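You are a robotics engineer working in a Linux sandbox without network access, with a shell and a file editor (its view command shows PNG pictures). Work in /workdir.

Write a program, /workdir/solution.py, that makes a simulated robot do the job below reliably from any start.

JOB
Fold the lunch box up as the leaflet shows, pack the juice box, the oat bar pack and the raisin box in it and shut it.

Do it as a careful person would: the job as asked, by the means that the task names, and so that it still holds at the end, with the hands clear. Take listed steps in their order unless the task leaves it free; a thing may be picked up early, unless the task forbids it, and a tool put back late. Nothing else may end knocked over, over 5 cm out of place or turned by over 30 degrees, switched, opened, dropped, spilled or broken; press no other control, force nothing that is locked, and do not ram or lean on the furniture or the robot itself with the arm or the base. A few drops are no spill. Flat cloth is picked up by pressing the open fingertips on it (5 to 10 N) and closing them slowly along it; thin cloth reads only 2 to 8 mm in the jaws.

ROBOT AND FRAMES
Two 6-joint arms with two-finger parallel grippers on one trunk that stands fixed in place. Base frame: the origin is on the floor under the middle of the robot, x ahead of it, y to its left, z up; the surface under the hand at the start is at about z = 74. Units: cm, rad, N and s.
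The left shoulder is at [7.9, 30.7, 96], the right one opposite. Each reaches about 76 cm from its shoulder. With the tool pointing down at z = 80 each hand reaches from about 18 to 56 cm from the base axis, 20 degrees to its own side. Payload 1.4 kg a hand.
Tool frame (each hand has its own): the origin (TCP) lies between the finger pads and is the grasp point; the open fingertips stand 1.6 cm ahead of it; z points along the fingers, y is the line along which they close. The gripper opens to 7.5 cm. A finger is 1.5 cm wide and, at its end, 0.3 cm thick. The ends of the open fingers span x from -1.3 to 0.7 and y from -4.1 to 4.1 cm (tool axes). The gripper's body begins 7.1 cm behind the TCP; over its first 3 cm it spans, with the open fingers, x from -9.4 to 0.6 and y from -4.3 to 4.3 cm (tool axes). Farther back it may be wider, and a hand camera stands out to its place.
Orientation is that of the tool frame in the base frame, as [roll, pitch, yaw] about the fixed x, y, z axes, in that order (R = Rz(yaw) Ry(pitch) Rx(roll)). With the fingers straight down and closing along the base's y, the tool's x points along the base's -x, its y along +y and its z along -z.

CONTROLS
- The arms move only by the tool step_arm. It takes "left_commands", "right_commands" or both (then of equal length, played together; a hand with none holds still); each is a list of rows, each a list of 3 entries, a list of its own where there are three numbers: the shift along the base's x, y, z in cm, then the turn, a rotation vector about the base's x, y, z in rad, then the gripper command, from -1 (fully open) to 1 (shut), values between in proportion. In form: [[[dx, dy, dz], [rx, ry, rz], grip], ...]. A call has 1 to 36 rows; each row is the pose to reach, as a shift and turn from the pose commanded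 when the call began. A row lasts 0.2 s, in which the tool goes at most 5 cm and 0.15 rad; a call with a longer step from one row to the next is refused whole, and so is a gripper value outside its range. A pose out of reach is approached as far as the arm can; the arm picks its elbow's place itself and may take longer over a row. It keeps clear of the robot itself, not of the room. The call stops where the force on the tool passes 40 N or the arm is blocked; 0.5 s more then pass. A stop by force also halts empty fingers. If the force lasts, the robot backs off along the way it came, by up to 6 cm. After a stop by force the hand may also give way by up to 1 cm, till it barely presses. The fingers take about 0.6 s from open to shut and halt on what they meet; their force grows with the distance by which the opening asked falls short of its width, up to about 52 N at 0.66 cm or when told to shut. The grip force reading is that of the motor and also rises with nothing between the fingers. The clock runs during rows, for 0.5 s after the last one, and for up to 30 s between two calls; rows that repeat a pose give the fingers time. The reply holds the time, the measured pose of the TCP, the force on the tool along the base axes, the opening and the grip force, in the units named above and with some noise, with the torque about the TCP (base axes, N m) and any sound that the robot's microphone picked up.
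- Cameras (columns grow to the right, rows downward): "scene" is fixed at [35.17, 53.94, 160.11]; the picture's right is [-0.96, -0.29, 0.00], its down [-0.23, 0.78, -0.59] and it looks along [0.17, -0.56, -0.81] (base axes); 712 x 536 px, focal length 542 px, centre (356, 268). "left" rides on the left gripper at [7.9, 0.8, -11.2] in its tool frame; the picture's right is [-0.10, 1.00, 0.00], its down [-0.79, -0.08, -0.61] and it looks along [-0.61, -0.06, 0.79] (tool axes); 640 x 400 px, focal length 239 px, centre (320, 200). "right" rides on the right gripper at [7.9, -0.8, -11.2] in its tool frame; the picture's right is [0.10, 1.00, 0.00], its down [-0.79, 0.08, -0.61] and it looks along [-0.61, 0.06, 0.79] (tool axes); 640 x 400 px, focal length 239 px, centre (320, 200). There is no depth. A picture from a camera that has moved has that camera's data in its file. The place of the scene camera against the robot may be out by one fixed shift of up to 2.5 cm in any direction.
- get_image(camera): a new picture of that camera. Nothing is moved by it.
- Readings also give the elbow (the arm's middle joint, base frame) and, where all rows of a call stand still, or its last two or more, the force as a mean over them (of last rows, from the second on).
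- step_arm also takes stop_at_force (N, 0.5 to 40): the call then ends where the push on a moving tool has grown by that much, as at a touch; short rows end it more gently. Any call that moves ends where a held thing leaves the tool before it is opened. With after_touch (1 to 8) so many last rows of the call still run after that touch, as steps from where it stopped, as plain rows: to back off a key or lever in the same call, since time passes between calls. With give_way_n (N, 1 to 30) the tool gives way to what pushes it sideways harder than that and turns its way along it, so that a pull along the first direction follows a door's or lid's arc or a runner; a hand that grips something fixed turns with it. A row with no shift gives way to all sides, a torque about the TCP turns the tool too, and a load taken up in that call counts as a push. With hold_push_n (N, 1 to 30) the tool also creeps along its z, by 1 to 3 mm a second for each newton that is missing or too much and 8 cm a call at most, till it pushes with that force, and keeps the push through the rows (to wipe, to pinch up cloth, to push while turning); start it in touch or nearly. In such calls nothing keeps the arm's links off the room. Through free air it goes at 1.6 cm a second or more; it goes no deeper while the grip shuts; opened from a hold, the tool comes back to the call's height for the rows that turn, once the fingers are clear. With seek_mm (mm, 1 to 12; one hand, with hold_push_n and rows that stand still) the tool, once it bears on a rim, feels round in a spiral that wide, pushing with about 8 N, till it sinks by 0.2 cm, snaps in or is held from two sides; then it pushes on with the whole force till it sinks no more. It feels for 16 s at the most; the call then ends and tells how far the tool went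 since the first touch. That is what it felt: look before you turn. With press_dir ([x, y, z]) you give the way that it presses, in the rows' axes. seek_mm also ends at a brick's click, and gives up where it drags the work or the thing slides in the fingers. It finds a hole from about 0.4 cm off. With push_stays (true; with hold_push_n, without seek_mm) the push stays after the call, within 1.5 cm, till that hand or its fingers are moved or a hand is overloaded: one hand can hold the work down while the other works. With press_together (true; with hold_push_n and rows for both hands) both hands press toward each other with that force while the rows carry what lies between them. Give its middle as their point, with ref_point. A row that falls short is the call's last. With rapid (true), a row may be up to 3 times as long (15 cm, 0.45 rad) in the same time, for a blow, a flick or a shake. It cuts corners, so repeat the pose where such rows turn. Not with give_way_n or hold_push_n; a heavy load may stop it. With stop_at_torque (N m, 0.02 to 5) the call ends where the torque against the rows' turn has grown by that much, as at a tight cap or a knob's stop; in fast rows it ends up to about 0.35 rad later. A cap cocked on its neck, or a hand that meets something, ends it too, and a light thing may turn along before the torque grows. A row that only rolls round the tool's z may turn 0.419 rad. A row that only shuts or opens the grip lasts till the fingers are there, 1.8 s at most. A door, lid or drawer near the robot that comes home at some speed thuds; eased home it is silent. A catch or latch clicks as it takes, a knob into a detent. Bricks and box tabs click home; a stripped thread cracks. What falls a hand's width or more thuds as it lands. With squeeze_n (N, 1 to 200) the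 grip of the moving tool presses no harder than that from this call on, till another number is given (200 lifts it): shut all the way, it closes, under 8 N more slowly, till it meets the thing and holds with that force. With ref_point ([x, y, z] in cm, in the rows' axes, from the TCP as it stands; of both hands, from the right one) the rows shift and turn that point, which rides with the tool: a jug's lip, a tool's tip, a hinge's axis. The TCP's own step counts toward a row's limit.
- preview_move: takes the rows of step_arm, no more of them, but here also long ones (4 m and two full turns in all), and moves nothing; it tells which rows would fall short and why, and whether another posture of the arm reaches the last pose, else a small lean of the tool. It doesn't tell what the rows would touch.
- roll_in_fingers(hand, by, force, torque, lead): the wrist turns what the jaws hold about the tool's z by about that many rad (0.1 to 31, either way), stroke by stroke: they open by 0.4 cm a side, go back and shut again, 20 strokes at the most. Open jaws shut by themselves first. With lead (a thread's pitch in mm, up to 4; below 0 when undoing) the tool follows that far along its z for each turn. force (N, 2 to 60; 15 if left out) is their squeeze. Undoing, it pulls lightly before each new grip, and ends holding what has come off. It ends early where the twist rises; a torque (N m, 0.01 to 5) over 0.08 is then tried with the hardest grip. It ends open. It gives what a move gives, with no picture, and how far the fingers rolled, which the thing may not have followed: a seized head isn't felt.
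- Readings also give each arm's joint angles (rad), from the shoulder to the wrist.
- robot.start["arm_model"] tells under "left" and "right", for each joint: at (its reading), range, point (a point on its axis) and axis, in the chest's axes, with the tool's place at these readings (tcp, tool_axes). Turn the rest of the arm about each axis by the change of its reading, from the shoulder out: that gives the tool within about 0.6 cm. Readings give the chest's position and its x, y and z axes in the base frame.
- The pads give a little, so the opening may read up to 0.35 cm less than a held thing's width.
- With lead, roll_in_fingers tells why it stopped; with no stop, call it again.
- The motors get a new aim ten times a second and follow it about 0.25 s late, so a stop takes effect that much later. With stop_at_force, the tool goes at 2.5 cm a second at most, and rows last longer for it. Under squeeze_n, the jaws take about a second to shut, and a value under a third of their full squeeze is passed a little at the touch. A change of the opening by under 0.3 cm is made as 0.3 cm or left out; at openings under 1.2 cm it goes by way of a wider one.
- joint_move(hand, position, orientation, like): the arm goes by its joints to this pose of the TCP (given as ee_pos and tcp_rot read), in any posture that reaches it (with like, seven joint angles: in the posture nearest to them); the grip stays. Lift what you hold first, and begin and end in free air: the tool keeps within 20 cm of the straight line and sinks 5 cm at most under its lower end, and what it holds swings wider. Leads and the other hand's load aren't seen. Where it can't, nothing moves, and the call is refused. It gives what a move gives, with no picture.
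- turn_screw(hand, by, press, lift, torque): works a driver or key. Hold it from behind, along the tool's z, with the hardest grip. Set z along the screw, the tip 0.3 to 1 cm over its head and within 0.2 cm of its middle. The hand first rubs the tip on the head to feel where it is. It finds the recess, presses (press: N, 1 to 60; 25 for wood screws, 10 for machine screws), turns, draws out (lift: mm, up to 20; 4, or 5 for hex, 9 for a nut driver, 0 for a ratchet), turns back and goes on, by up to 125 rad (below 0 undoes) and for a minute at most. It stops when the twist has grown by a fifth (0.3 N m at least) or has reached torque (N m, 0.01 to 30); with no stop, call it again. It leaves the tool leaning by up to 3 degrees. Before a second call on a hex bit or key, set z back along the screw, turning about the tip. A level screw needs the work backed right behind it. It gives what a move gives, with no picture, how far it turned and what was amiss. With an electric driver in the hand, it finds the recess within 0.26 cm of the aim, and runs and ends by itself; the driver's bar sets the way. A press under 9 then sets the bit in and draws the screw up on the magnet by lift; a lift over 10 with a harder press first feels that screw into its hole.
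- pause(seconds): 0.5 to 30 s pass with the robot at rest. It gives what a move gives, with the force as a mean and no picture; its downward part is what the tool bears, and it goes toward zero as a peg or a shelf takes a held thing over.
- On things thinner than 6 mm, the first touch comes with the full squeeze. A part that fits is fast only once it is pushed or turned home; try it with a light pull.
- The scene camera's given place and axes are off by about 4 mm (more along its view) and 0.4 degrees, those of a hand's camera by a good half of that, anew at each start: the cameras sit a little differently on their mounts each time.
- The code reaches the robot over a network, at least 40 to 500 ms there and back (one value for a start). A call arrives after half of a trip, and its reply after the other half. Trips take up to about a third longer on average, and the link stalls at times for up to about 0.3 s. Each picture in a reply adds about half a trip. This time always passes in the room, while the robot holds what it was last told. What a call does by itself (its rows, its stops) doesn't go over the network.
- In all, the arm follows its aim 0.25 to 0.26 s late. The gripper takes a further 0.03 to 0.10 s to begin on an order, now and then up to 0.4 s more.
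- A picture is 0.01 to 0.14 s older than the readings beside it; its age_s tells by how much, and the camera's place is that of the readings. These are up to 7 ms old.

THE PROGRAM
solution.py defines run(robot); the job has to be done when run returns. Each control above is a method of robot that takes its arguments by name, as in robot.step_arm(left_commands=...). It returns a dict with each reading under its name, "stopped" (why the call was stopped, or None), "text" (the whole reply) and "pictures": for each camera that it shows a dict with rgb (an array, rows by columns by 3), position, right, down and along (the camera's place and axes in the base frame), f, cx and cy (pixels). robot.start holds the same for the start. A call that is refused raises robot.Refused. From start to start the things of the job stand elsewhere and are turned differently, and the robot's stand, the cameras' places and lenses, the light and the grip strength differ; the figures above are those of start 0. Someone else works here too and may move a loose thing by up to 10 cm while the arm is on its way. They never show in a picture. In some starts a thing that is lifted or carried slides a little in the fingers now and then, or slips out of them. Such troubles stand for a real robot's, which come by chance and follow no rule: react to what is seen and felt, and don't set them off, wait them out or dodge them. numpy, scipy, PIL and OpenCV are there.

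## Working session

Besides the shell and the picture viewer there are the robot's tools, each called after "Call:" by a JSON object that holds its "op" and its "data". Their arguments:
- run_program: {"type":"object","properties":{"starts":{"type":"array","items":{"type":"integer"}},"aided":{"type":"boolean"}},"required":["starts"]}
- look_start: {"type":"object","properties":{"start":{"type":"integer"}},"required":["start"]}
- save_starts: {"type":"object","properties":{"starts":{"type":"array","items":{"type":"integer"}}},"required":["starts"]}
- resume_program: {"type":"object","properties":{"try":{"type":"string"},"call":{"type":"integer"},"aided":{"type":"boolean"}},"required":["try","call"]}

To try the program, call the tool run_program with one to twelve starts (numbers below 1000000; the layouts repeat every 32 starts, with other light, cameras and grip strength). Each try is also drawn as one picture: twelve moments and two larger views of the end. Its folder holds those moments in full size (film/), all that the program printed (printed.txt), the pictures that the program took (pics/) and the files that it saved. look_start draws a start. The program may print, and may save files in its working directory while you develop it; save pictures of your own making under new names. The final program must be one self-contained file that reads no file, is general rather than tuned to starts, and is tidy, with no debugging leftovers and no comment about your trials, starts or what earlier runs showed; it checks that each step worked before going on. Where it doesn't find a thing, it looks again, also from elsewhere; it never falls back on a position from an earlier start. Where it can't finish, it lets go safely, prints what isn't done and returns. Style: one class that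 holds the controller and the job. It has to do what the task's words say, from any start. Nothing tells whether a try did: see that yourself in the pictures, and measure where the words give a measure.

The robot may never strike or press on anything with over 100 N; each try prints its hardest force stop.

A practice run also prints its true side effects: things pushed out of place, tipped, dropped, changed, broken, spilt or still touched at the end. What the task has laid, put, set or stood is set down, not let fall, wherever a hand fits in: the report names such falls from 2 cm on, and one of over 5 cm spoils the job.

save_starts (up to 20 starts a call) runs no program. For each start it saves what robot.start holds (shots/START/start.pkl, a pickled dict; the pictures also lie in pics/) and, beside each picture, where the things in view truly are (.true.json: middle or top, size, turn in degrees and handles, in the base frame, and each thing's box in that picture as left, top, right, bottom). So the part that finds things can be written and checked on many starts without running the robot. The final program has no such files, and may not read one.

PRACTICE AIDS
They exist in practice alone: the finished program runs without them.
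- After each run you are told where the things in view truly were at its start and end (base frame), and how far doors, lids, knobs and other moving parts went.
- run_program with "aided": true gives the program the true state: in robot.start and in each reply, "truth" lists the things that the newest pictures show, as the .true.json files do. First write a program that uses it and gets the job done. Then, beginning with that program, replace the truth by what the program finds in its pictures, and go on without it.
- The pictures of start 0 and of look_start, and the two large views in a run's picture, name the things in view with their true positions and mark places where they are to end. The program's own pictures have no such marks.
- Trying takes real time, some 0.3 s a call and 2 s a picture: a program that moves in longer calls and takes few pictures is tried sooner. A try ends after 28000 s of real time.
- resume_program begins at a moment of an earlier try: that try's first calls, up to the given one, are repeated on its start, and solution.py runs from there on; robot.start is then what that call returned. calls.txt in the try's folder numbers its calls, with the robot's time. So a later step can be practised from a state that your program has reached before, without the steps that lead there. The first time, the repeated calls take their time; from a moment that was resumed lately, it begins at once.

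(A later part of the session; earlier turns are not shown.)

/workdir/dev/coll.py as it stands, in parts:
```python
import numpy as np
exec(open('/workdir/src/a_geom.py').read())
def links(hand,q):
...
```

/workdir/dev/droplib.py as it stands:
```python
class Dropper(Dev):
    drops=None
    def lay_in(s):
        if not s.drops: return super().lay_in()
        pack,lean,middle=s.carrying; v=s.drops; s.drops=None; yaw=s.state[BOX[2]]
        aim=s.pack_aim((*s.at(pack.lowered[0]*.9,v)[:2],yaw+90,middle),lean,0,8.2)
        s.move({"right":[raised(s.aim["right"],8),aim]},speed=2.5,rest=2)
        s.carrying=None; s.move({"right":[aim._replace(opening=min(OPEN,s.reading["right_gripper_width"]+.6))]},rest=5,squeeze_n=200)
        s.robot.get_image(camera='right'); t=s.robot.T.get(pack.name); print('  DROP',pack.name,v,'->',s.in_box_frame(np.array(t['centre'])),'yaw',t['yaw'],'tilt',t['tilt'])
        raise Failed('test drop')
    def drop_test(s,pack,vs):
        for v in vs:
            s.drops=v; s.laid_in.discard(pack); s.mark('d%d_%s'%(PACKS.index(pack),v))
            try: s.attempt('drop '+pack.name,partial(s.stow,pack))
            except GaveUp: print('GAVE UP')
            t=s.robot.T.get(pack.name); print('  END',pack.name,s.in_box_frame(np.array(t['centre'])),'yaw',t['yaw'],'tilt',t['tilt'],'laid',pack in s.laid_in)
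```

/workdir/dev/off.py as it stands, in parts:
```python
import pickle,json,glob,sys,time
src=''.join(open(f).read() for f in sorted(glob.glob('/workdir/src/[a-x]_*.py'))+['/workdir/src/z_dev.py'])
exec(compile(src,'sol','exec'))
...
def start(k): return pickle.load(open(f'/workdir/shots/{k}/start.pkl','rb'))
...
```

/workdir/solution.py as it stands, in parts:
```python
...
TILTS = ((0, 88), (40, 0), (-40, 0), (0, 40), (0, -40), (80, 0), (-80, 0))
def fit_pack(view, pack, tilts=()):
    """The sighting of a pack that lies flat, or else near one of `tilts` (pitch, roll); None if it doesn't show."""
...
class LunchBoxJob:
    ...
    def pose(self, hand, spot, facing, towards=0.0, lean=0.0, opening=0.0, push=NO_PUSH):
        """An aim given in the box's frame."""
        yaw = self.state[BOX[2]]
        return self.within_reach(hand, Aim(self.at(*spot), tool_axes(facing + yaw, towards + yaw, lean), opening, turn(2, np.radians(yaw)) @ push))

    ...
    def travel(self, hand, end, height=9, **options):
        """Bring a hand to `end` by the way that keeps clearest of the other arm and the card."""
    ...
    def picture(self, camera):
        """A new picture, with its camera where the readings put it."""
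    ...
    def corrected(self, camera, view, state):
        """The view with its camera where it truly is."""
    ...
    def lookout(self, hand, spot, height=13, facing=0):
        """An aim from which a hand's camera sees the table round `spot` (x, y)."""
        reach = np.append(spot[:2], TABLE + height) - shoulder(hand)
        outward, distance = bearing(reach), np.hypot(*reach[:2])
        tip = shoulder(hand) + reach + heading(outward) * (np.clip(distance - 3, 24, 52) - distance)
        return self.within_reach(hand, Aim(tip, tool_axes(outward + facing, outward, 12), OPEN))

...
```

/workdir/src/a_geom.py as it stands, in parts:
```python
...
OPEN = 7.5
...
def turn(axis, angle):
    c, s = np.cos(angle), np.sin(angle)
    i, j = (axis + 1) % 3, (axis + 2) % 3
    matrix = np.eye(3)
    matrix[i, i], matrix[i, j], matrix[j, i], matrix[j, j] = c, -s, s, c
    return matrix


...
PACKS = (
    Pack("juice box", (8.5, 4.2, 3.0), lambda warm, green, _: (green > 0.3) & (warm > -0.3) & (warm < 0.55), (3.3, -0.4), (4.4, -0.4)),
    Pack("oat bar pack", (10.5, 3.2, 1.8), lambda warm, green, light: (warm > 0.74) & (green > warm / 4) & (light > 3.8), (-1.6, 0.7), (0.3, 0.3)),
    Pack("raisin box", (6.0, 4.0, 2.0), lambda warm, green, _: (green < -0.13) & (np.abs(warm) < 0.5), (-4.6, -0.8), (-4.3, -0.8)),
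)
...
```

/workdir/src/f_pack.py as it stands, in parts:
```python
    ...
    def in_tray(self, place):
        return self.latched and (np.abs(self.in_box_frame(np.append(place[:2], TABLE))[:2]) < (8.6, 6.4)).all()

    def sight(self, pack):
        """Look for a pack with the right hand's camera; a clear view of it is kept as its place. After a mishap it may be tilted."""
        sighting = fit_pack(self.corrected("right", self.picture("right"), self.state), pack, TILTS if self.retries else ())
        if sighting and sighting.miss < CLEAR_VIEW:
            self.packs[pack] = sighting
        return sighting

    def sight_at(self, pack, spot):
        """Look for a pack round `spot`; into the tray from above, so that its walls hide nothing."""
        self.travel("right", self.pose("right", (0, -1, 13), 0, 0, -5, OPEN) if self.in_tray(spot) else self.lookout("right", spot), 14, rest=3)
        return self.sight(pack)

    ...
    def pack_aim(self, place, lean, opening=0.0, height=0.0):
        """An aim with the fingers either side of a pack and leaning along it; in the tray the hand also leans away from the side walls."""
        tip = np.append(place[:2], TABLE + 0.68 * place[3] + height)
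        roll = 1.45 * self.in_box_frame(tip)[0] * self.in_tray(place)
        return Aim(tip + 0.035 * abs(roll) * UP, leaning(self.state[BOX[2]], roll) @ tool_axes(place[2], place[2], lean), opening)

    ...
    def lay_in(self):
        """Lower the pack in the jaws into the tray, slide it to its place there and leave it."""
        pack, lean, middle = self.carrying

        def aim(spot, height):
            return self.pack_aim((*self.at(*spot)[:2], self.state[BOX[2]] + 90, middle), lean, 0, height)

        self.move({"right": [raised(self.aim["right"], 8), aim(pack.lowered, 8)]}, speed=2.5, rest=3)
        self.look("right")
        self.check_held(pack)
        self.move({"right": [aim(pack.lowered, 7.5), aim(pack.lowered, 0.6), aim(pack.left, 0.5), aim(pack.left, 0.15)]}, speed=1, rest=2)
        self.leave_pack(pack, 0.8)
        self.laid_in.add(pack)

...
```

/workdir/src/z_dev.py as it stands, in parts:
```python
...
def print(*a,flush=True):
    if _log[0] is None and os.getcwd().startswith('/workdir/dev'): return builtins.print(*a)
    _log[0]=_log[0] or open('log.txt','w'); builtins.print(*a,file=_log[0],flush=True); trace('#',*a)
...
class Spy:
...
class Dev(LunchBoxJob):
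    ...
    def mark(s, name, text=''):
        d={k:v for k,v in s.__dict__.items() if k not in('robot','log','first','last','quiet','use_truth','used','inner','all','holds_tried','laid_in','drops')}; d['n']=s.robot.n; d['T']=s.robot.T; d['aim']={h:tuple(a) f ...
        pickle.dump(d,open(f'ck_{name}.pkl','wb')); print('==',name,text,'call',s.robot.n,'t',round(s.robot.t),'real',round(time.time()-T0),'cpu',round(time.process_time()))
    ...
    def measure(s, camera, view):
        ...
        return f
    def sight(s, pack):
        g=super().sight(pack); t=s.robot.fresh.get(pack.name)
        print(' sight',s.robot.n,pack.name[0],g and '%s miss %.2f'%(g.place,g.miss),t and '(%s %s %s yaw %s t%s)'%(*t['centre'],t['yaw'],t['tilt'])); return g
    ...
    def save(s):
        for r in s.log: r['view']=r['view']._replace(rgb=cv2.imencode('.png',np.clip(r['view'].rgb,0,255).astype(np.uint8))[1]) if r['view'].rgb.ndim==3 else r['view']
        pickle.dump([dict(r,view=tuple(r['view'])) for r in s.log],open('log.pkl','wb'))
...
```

```bash
cd /workdir; for s in 67 106 142 177 211 247 281 318 351 357 396; do echo "-- $s"; grep -E "stow r" runs/096_start$s/trace.txt | grep -E " (0\.[0-9]|1\.[0-9])\] push" | cut -c1-130;  sed -n '/== 13/,$p' runs/096_start$s/log.txt | awk '/look/&&!f{b=$0} /sight/&&/ 75\.[1-9]|76\./&&$0~/\((3|4)[0-9]\.[0-9] -?[0-9]\.[0-9] /{print}' | cut -c1-110; sed -n '/== 16/,$p' runs/096_start$s/log.txt | sed -n 2p | cut -c1-80; done 2>&1 | head -80
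```

```text
-- 67
439 1281 stow r 14 aim [ 4.4 -0.4  1.5] push [0. 0. 0.] err [-0.1 -0.   0.1] F [-1.4, -0.4, 0.8] w 4.19
451 1316 stow r 17 aim [0.3 0.3 0.7] push [0. 0. 0.] err [-0.2 -0.1  0. ] F [-1.4, -1.9, 0.2] w 3.17
463 1351 stow r 17 aim [-4.3 -0.8  0.9] push [0. 0. 0.] err [-0.3 -0.1  0.4] F [-1.0, -1.1, 2.3] w 3.96
 sight 442 j [43.2  0.7 89.3] miss 0.35 (43.3 -0.6 75.7 yaw -91.0 t0)
 sight 454 o [38.3 -2.4  0.8] miss 3.89 (39.4 -0.2 75.1 yaw -91.0 t0)
 sight 466 r [35.1  0.  90.7] miss 0.31 (35.3 -1.0 75.2 yaw 90.0 t0)
 look 468 r 306/375 box [39.9 -0.1  0.7] (40.1 -0.1 0.0 t0) 
-- 106
385 1116 stow r 14 aim [ 4.4 -0.4  1.5] push [0. 0. 0.] err [-0.2  0.   0.4] F [-1.6, -0.8, 0.9] w 4.19
397 1150 stow r 18 aim [0.3 0.3 0.7] push [0. 0. 0.] err [-0.2  0.2  0.6] F [-1.6, -0.5, 2.4] w 3.15
409 1183 stow r 17 aim [-4.3 -0.8  0.9] push [0. 0. 0.] err [-0.3  0.1  2.3] F [-3.4, -2.0, 8.5] w 3.95
 sight 388 j [44.8  0.7 90.2] miss 0.33 (44.9 0.1 75.7 yaw -90.0 t0)
 sight 400 o [40.1 -1.1 11.9] miss 2.84 (42.2 1.1 75.1 yaw 89.0 t0)
 sight 412 r [38.6  0.7 88.7] miss 0.29 (38.9 0.0 76.1 yaw 90.0 t33)
 look 414 r 243/290 box [43.6  0.  -0.4] (43.7 0.3 0.0 t0) Ef+=95(90) R=87(82) I
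-- 142
360 1014 stow r 14 aim [ 4.4 -0.4  1.5] push [0. 0. 0.] err [-0.2 -0.2 -0.1] F [-1.9, -1.3, 0.7] w 4.18
372 1043 stow r 17 aim [0.3 0.3 0.7] push [0. 0. 0.] err [-0.2 -0.1  0.1] F [-1.8, -0.6, 1.3] w 3.15
404 1127 stow r 16 aim [-4.3 -0.8  0.9] push [0. 0. 0.] err [-0.3 -0.1  0.4] F [-1.6, -0.6, 2.6] w 3.96
 sight 363 j [42.8  0.4 90.4] miss 0.43 (43.1 -0.6 75.7 yaw 90.0 t0)
 sight 375 o [ 39.5  -2.  172.4] miss 2.91 (39.4 0.4 75.1 yaw -88.0 t0)
 sight 407 r [35.5  0.  89.1] miss 0.30 (35.7 -0.5 75.2 yaw 90.0 t0)
 look 409 r 221/268 box [40.1 -0.1  0.7] (40.6 0.3 1.0 t0) 
-- 177
366 1054 stow r 14 aim [ 4.4 -0.4  1.5] push [0. 0. 0.] err [-0.1 -0.1  0.2] F [-3.1, -0.6, 1.2] w 4.18
378 1088 stow r 17 aim [0.3 0.3 0.7] push [0. 0. 0.] err [-0.  -0.   0.5] F [-2.2, -0.9, 2.9] w 3.16
390 1118 stow r 17 aim [-4.3 -0.8  0.9] push [0. 0. 0.] err [-0.4 -0.2  0.5] F [-2.0, 0.3, 2.5] w 3.96
 sight 369 j [43.1  0.4 89.7] miss 0.34 (43.1 -0.6 75.7 yaw 90.0 t0)
 sight 381 o [38.4 -2.6  1.1] miss 3.78 (39.4 -0.2 75.1 yaw -90.0 t0)
 sight 393 r [35.5 -0.5 90.1] miss 0.39 (35.3 -1.2 75.2 yaw -89.0 t0)
 look 395 r 217/280 box [40.3 -0.4  1.2] (40.5 -0.2 1.0 t0) B=30(24) L=4(-36)
-- 211
417 1324 stow r 14 aim [ 4.4 -0.4  1.5] push [0. 0. 0.] err [-0.3 -0.   0.2] F [-1.5, -0.1, 0.9] w 4.18
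429 1362 stow r 17 aim [0.3 0.3 0.7] push [0. 0. 0.] err [-0.1  0.1  0.3] F [-1.8, -0.9, 1.7] w 3.16
441 1402 stow r 17 aim [-4.3 -0.8  0.9] push [0. 0. 0.] err [-0.3 -0.1  0.3] F [-1.8, 0.7, 2.6] w 3.98
 sight 420 j [43.1  0.6 89.7] miss 0.35 (43.4 -0.3 75.7 yaw -90.0 t0)
 sight 432 o [38.3 -2.5  1.1] miss 3.99 (39.8 0.7 75.1 yaw -88.0 t0)
 sight 444 r [35.6 -0.1 85.6] miss 0.47 (35.8 -0.9 75.2 yaw 89.0 t0)
 look 446 r 205/264 box [40.3 -0.2  0.2] (40.8 0.1 0.0 t0) S-=92(89) R=90(82) I=
-- 247
410 1284 stow r 14 aim [ 4.4 -0.4  1.5] push [0. 0. 0.] err [0.1 0.  0. ] F [-2.2, -1.0, 1.5] w 4.19
422 1322 stow r 17 aim [0.3 0.3 0.7] push [0. 0. 0.] err [0.1 0.2 0.3] F [-1.6, -0.5, 1.1] w 3.17
434 1360 stow r 18 aim [-4.3 -0.8  0.9] push [0. 0. 0.] err [0.1 0.1 1.7] F [-3.8, -1.3, 8.0] w 3.96
 sight 413 j [43.3  1.1 90.5] miss 0.38 (43.5 0.2 75.7 yaw 91.0 t0)
 sight 425 o [35.8 -0.5 11.6] miss 2.42 (40.6 1.3 75.1 yaw -91.0 t0)
 sight 437 r [36.6  0.6 92.1] miss 0.34 (37.0 -0.2 76.0 yaw 90.0 t29)
 look 439 r 235/277 box [41.5  0.3  0.6] (41.9 0.7 0.0 t0) 
-- 281
373 1218 stow r 14 aim [ 4.4 -0.4  1.5] push [0. 0. 0.] err [-0.3 -0.   0.1] F [-1.9, -1.1, 1.0] w 4.19
385 1256 stow r 18 aim [0.3 0.3 0.7] push [0. 0. 0.] err [-0.3 -0.1  0. ] F [-0.8, -1.0, 0.4] w 3.18
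397 1295 stow r 18 aim [-4.3 -0.8  0.9] push [0. 0. 0.] err [-0.3 -0.   1.7] F [-3.4, -1.6, 7.2] w 3.96
 sight 376 j [43.   0.8 88.9] miss 0.37 (43.2 -0.2 75.7 yaw -91.0 t0)
 sight 388 o [37.4 -0.6  9.7] miss 2.38 (40.6 0.3 75.1 yaw -93.0 t0)
 sight 400 r [36.8  0.5 91.2] miss 0.46 (37.0 -0.6 76.1 yaw 92.0 t31)
 look 402 r 230/284 box [42.  -0.   0.3] (42.3 0.2 0.0 t0) R=90(81) I=90(98)
-- 318
368 1127 stow r 14 aim [ 4.4 -0.4  1.5] push [0. 0. 0.] err [-0.2  0.2  0.4] F [-1.5, -0.9, 1.2] w 4.18
400 1221 stow r 17 aim [0.3 0.3 0.7] push [0. 0. 0.] err [-0.1 -0.1  0.2] F [0.2, 0.0, 0.6] w 3.17
412 1257 stow r 18 aim [-4.3 -0.8  0.9] push [0. 0. 0.] err [-0.2 -0.   1.7] F [-3.0, -2.8, 7.7] w 3.96
 sight 371 j [43.1  0.9 90.2] miss 0.36 (43.2 0.5 75.7 yaw -90.0 t0)
 sight 403 o [ 41.3  -0.7 -15.5] miss 2.28 (40.3 1.2 75.1 yaw -93.0 t0)
 sight 415 r [37.1  0.  86.1] miss 0.46 (37.2 -0.4 76.2 yaw 87.0 t35)
 look 417 r 222/281 box [41.7 -0.1  1.7] (41.9 0.7 2.0 t0) 
-- 351
368 1198 stow r 14 aim [ 4.4 -0.4  1.5] push [0. 0. 0.] err [-0.2  0.1  0. ] F [-1.2, -1.2, 1.0] w 4.18
380 1235 stow r 17 aim [0.3 0.3 0.7] push [0. 0. 0.] err [-0.1  0.2  0.4] F [-1.9, -0.4, 1.6] w 3.15
392 1273 stow r 17 aim [-4.3 -0.8  0.9] push [0. 0. 0.] err [-0.2  0.   0.1] F [-1.5, 0.1, 0.4] w 3.96
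 sight 371 j [42.8  1.  90.5] miss 0.33 (42.7 0.5 75.7 yaw -89.0 t0)
 sight 383 o [39.3 -1.9  0.8] miss 3.59 (38.9 1.2 75.1 yaw 90.0 t0)
 sight 395 r [35.5  0.1 90.8] miss 0.30 (35.5 -0.2 75.2 yaw -88.0 t0)
 look 397 r 311/359 box [40.   0.1  1.2] (40.1 0.8 2.0 t0) Ef+=95(90)
-- 357
384 1070 stow r 14 aim [ 4.4 -0.4  1.5] push [0. 0. 0.] err [-0.1  0.1 -0. ] F [-1.3, -0.8, 0.5] w 4.19
396 1102 stow r 17 aim [0.3 0.3 0.7] push [0. 0. 0.] err [-0.2  0.1  0. ] F [-2.4, -0.9, 1.3] w 3.17
408 1135 stow r 17 aim [-4.3 -0.8  0.9] push [0. 0. 0.] err [-0.2  0.1 -0. ] F [-0.2, -0.1, -0.2] w 3.96
 sight 387 j [43.2  0.8 90.1] miss 0.33 (43.1 -0.1 75.7 yaw -90.0 t0)
 sight 399 o [35.5 -1.3 11.1] miss 2.33 (39.4 0.3 75.1 yaw 89.0 t0)
 sight 411 r [35.9  0.3 91.6] miss 0.26 (35.9 -0.5 75.2 yaw -89.0 t0)
 look 413 r 222/253 box [40.4 -0.1  1.5] (40.5 0.2 2.0 t0) R=90(82) I=90(97) W-=
```

```bash
cd /workdir; python3 - <<'E'
def sub(f,a,b):
    s=open(f).read(); assert s.count(a)==1,(f,a,s.count(a)); open(f,'w').write(s.replace(a,b))
A='src/a_geom.py'; F='src/f_pack.py'; Z='src/z_dev.py'
sub(A,"(3.3, -0.4), (4.4, -0.4))","(4.2, -0.4), (4.9, -0.4))"); sub(A,"(-1.6, 0.7), (0.3, 0.3))","(-1, 0.7), (0, 0.3))"); sub(A,"(-4.6, -0.8), (-4.3, -0.8))","(-5.1, -0.8), (-5.1, -0.8))")
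sub(F,"roll = 1.45 *","roll = 1.8 *")
sub(F,"aim(pack.lowered, 0.6), aim(pack.left, 0.5), aim(pack.left, 0.15)]","aim(pack.lowered, 1.3), aim(pack.left, 1.1), aim(pack.left, 0.3)]")
sub(F,'''    def sight(self, pack):
        """Look for a pack with the right hand's camera; a clear view of it is kept as its place. After a mishap it may be tilted."""
        sighting = fit_pack(self.corrected("right", self.picture("right"), self.state), pack, TILTS if self.retries else ())''','''    def sight(self, pack, with_box=False):
        """Look for a pack with the right hand's camera; a clear view of it is kept as its place. After a mishap it may be tilted."""
        view = self.picture("right")
        if with_box:
            self.measure("right", view)
        sighting = fit_pack(self.corrected("right", view, self.state), pack, TILTS if self.retries else ())''')
sub(F,'''        self.travel("right", self.pose("right", (0, -1, 13), 0, 0, -5, OPEN) if self.in_tray(spot) else self.lookout("right", spot), 14, rest=3)
        return self.sight(pack)''','''        inside = self.in_tray(spot)
        self.travel("right", self.pose("right", (0, -1, 13), 0, 0, -5, OPEN) if inside else self.lookout("right", spot), 14, rest=3)
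        return self.sight(pack, inside)''')
sub(Z,'''    def sight(s, pack):
        g=super().sight(pack);''','''    def sight(s, pack, *a):
        g=super().sight(pack,*a);''')
sub(Z,"'laid_in','drops')","'laid_in','drops','todo')")
E
cat dev/droplib.py > dev/drop.py; cat >> dev/drop.py <<'E'
    def stow(s,pack):
        if s.retries==0: s.drops=s.todo.get(pack)
        super().stow(pack)
        t=s.robot.T.get(pack.name); b=s.robot.T['lunch box']
        print('  END',pack.name,(np.array(t['centre'])-b['centre'])@turn(2,np.radians(b['yaw'])),'yaw',t['yaw'],'tilt',t['tilt'])
def run(robot):
    Spy.limit=3300
    j=Dropper(robot); rng=np.random.default_rng(int(abs(robot.start['right_ee_pos'][0]*100)))
    j.todo={PACKS[k]:round(rng.uniform(-8.5,-1),1) for k in rng.permutation(3)[:1]}
    try: j.run()
    except Exception:
        import traceback; print(traceback.format_exc())
    finally: j.save()
E
./mk drop; python3 -m pyflakes solution.py 2>&1 | head
```

```text
python3.13: No module named pyflakes
```

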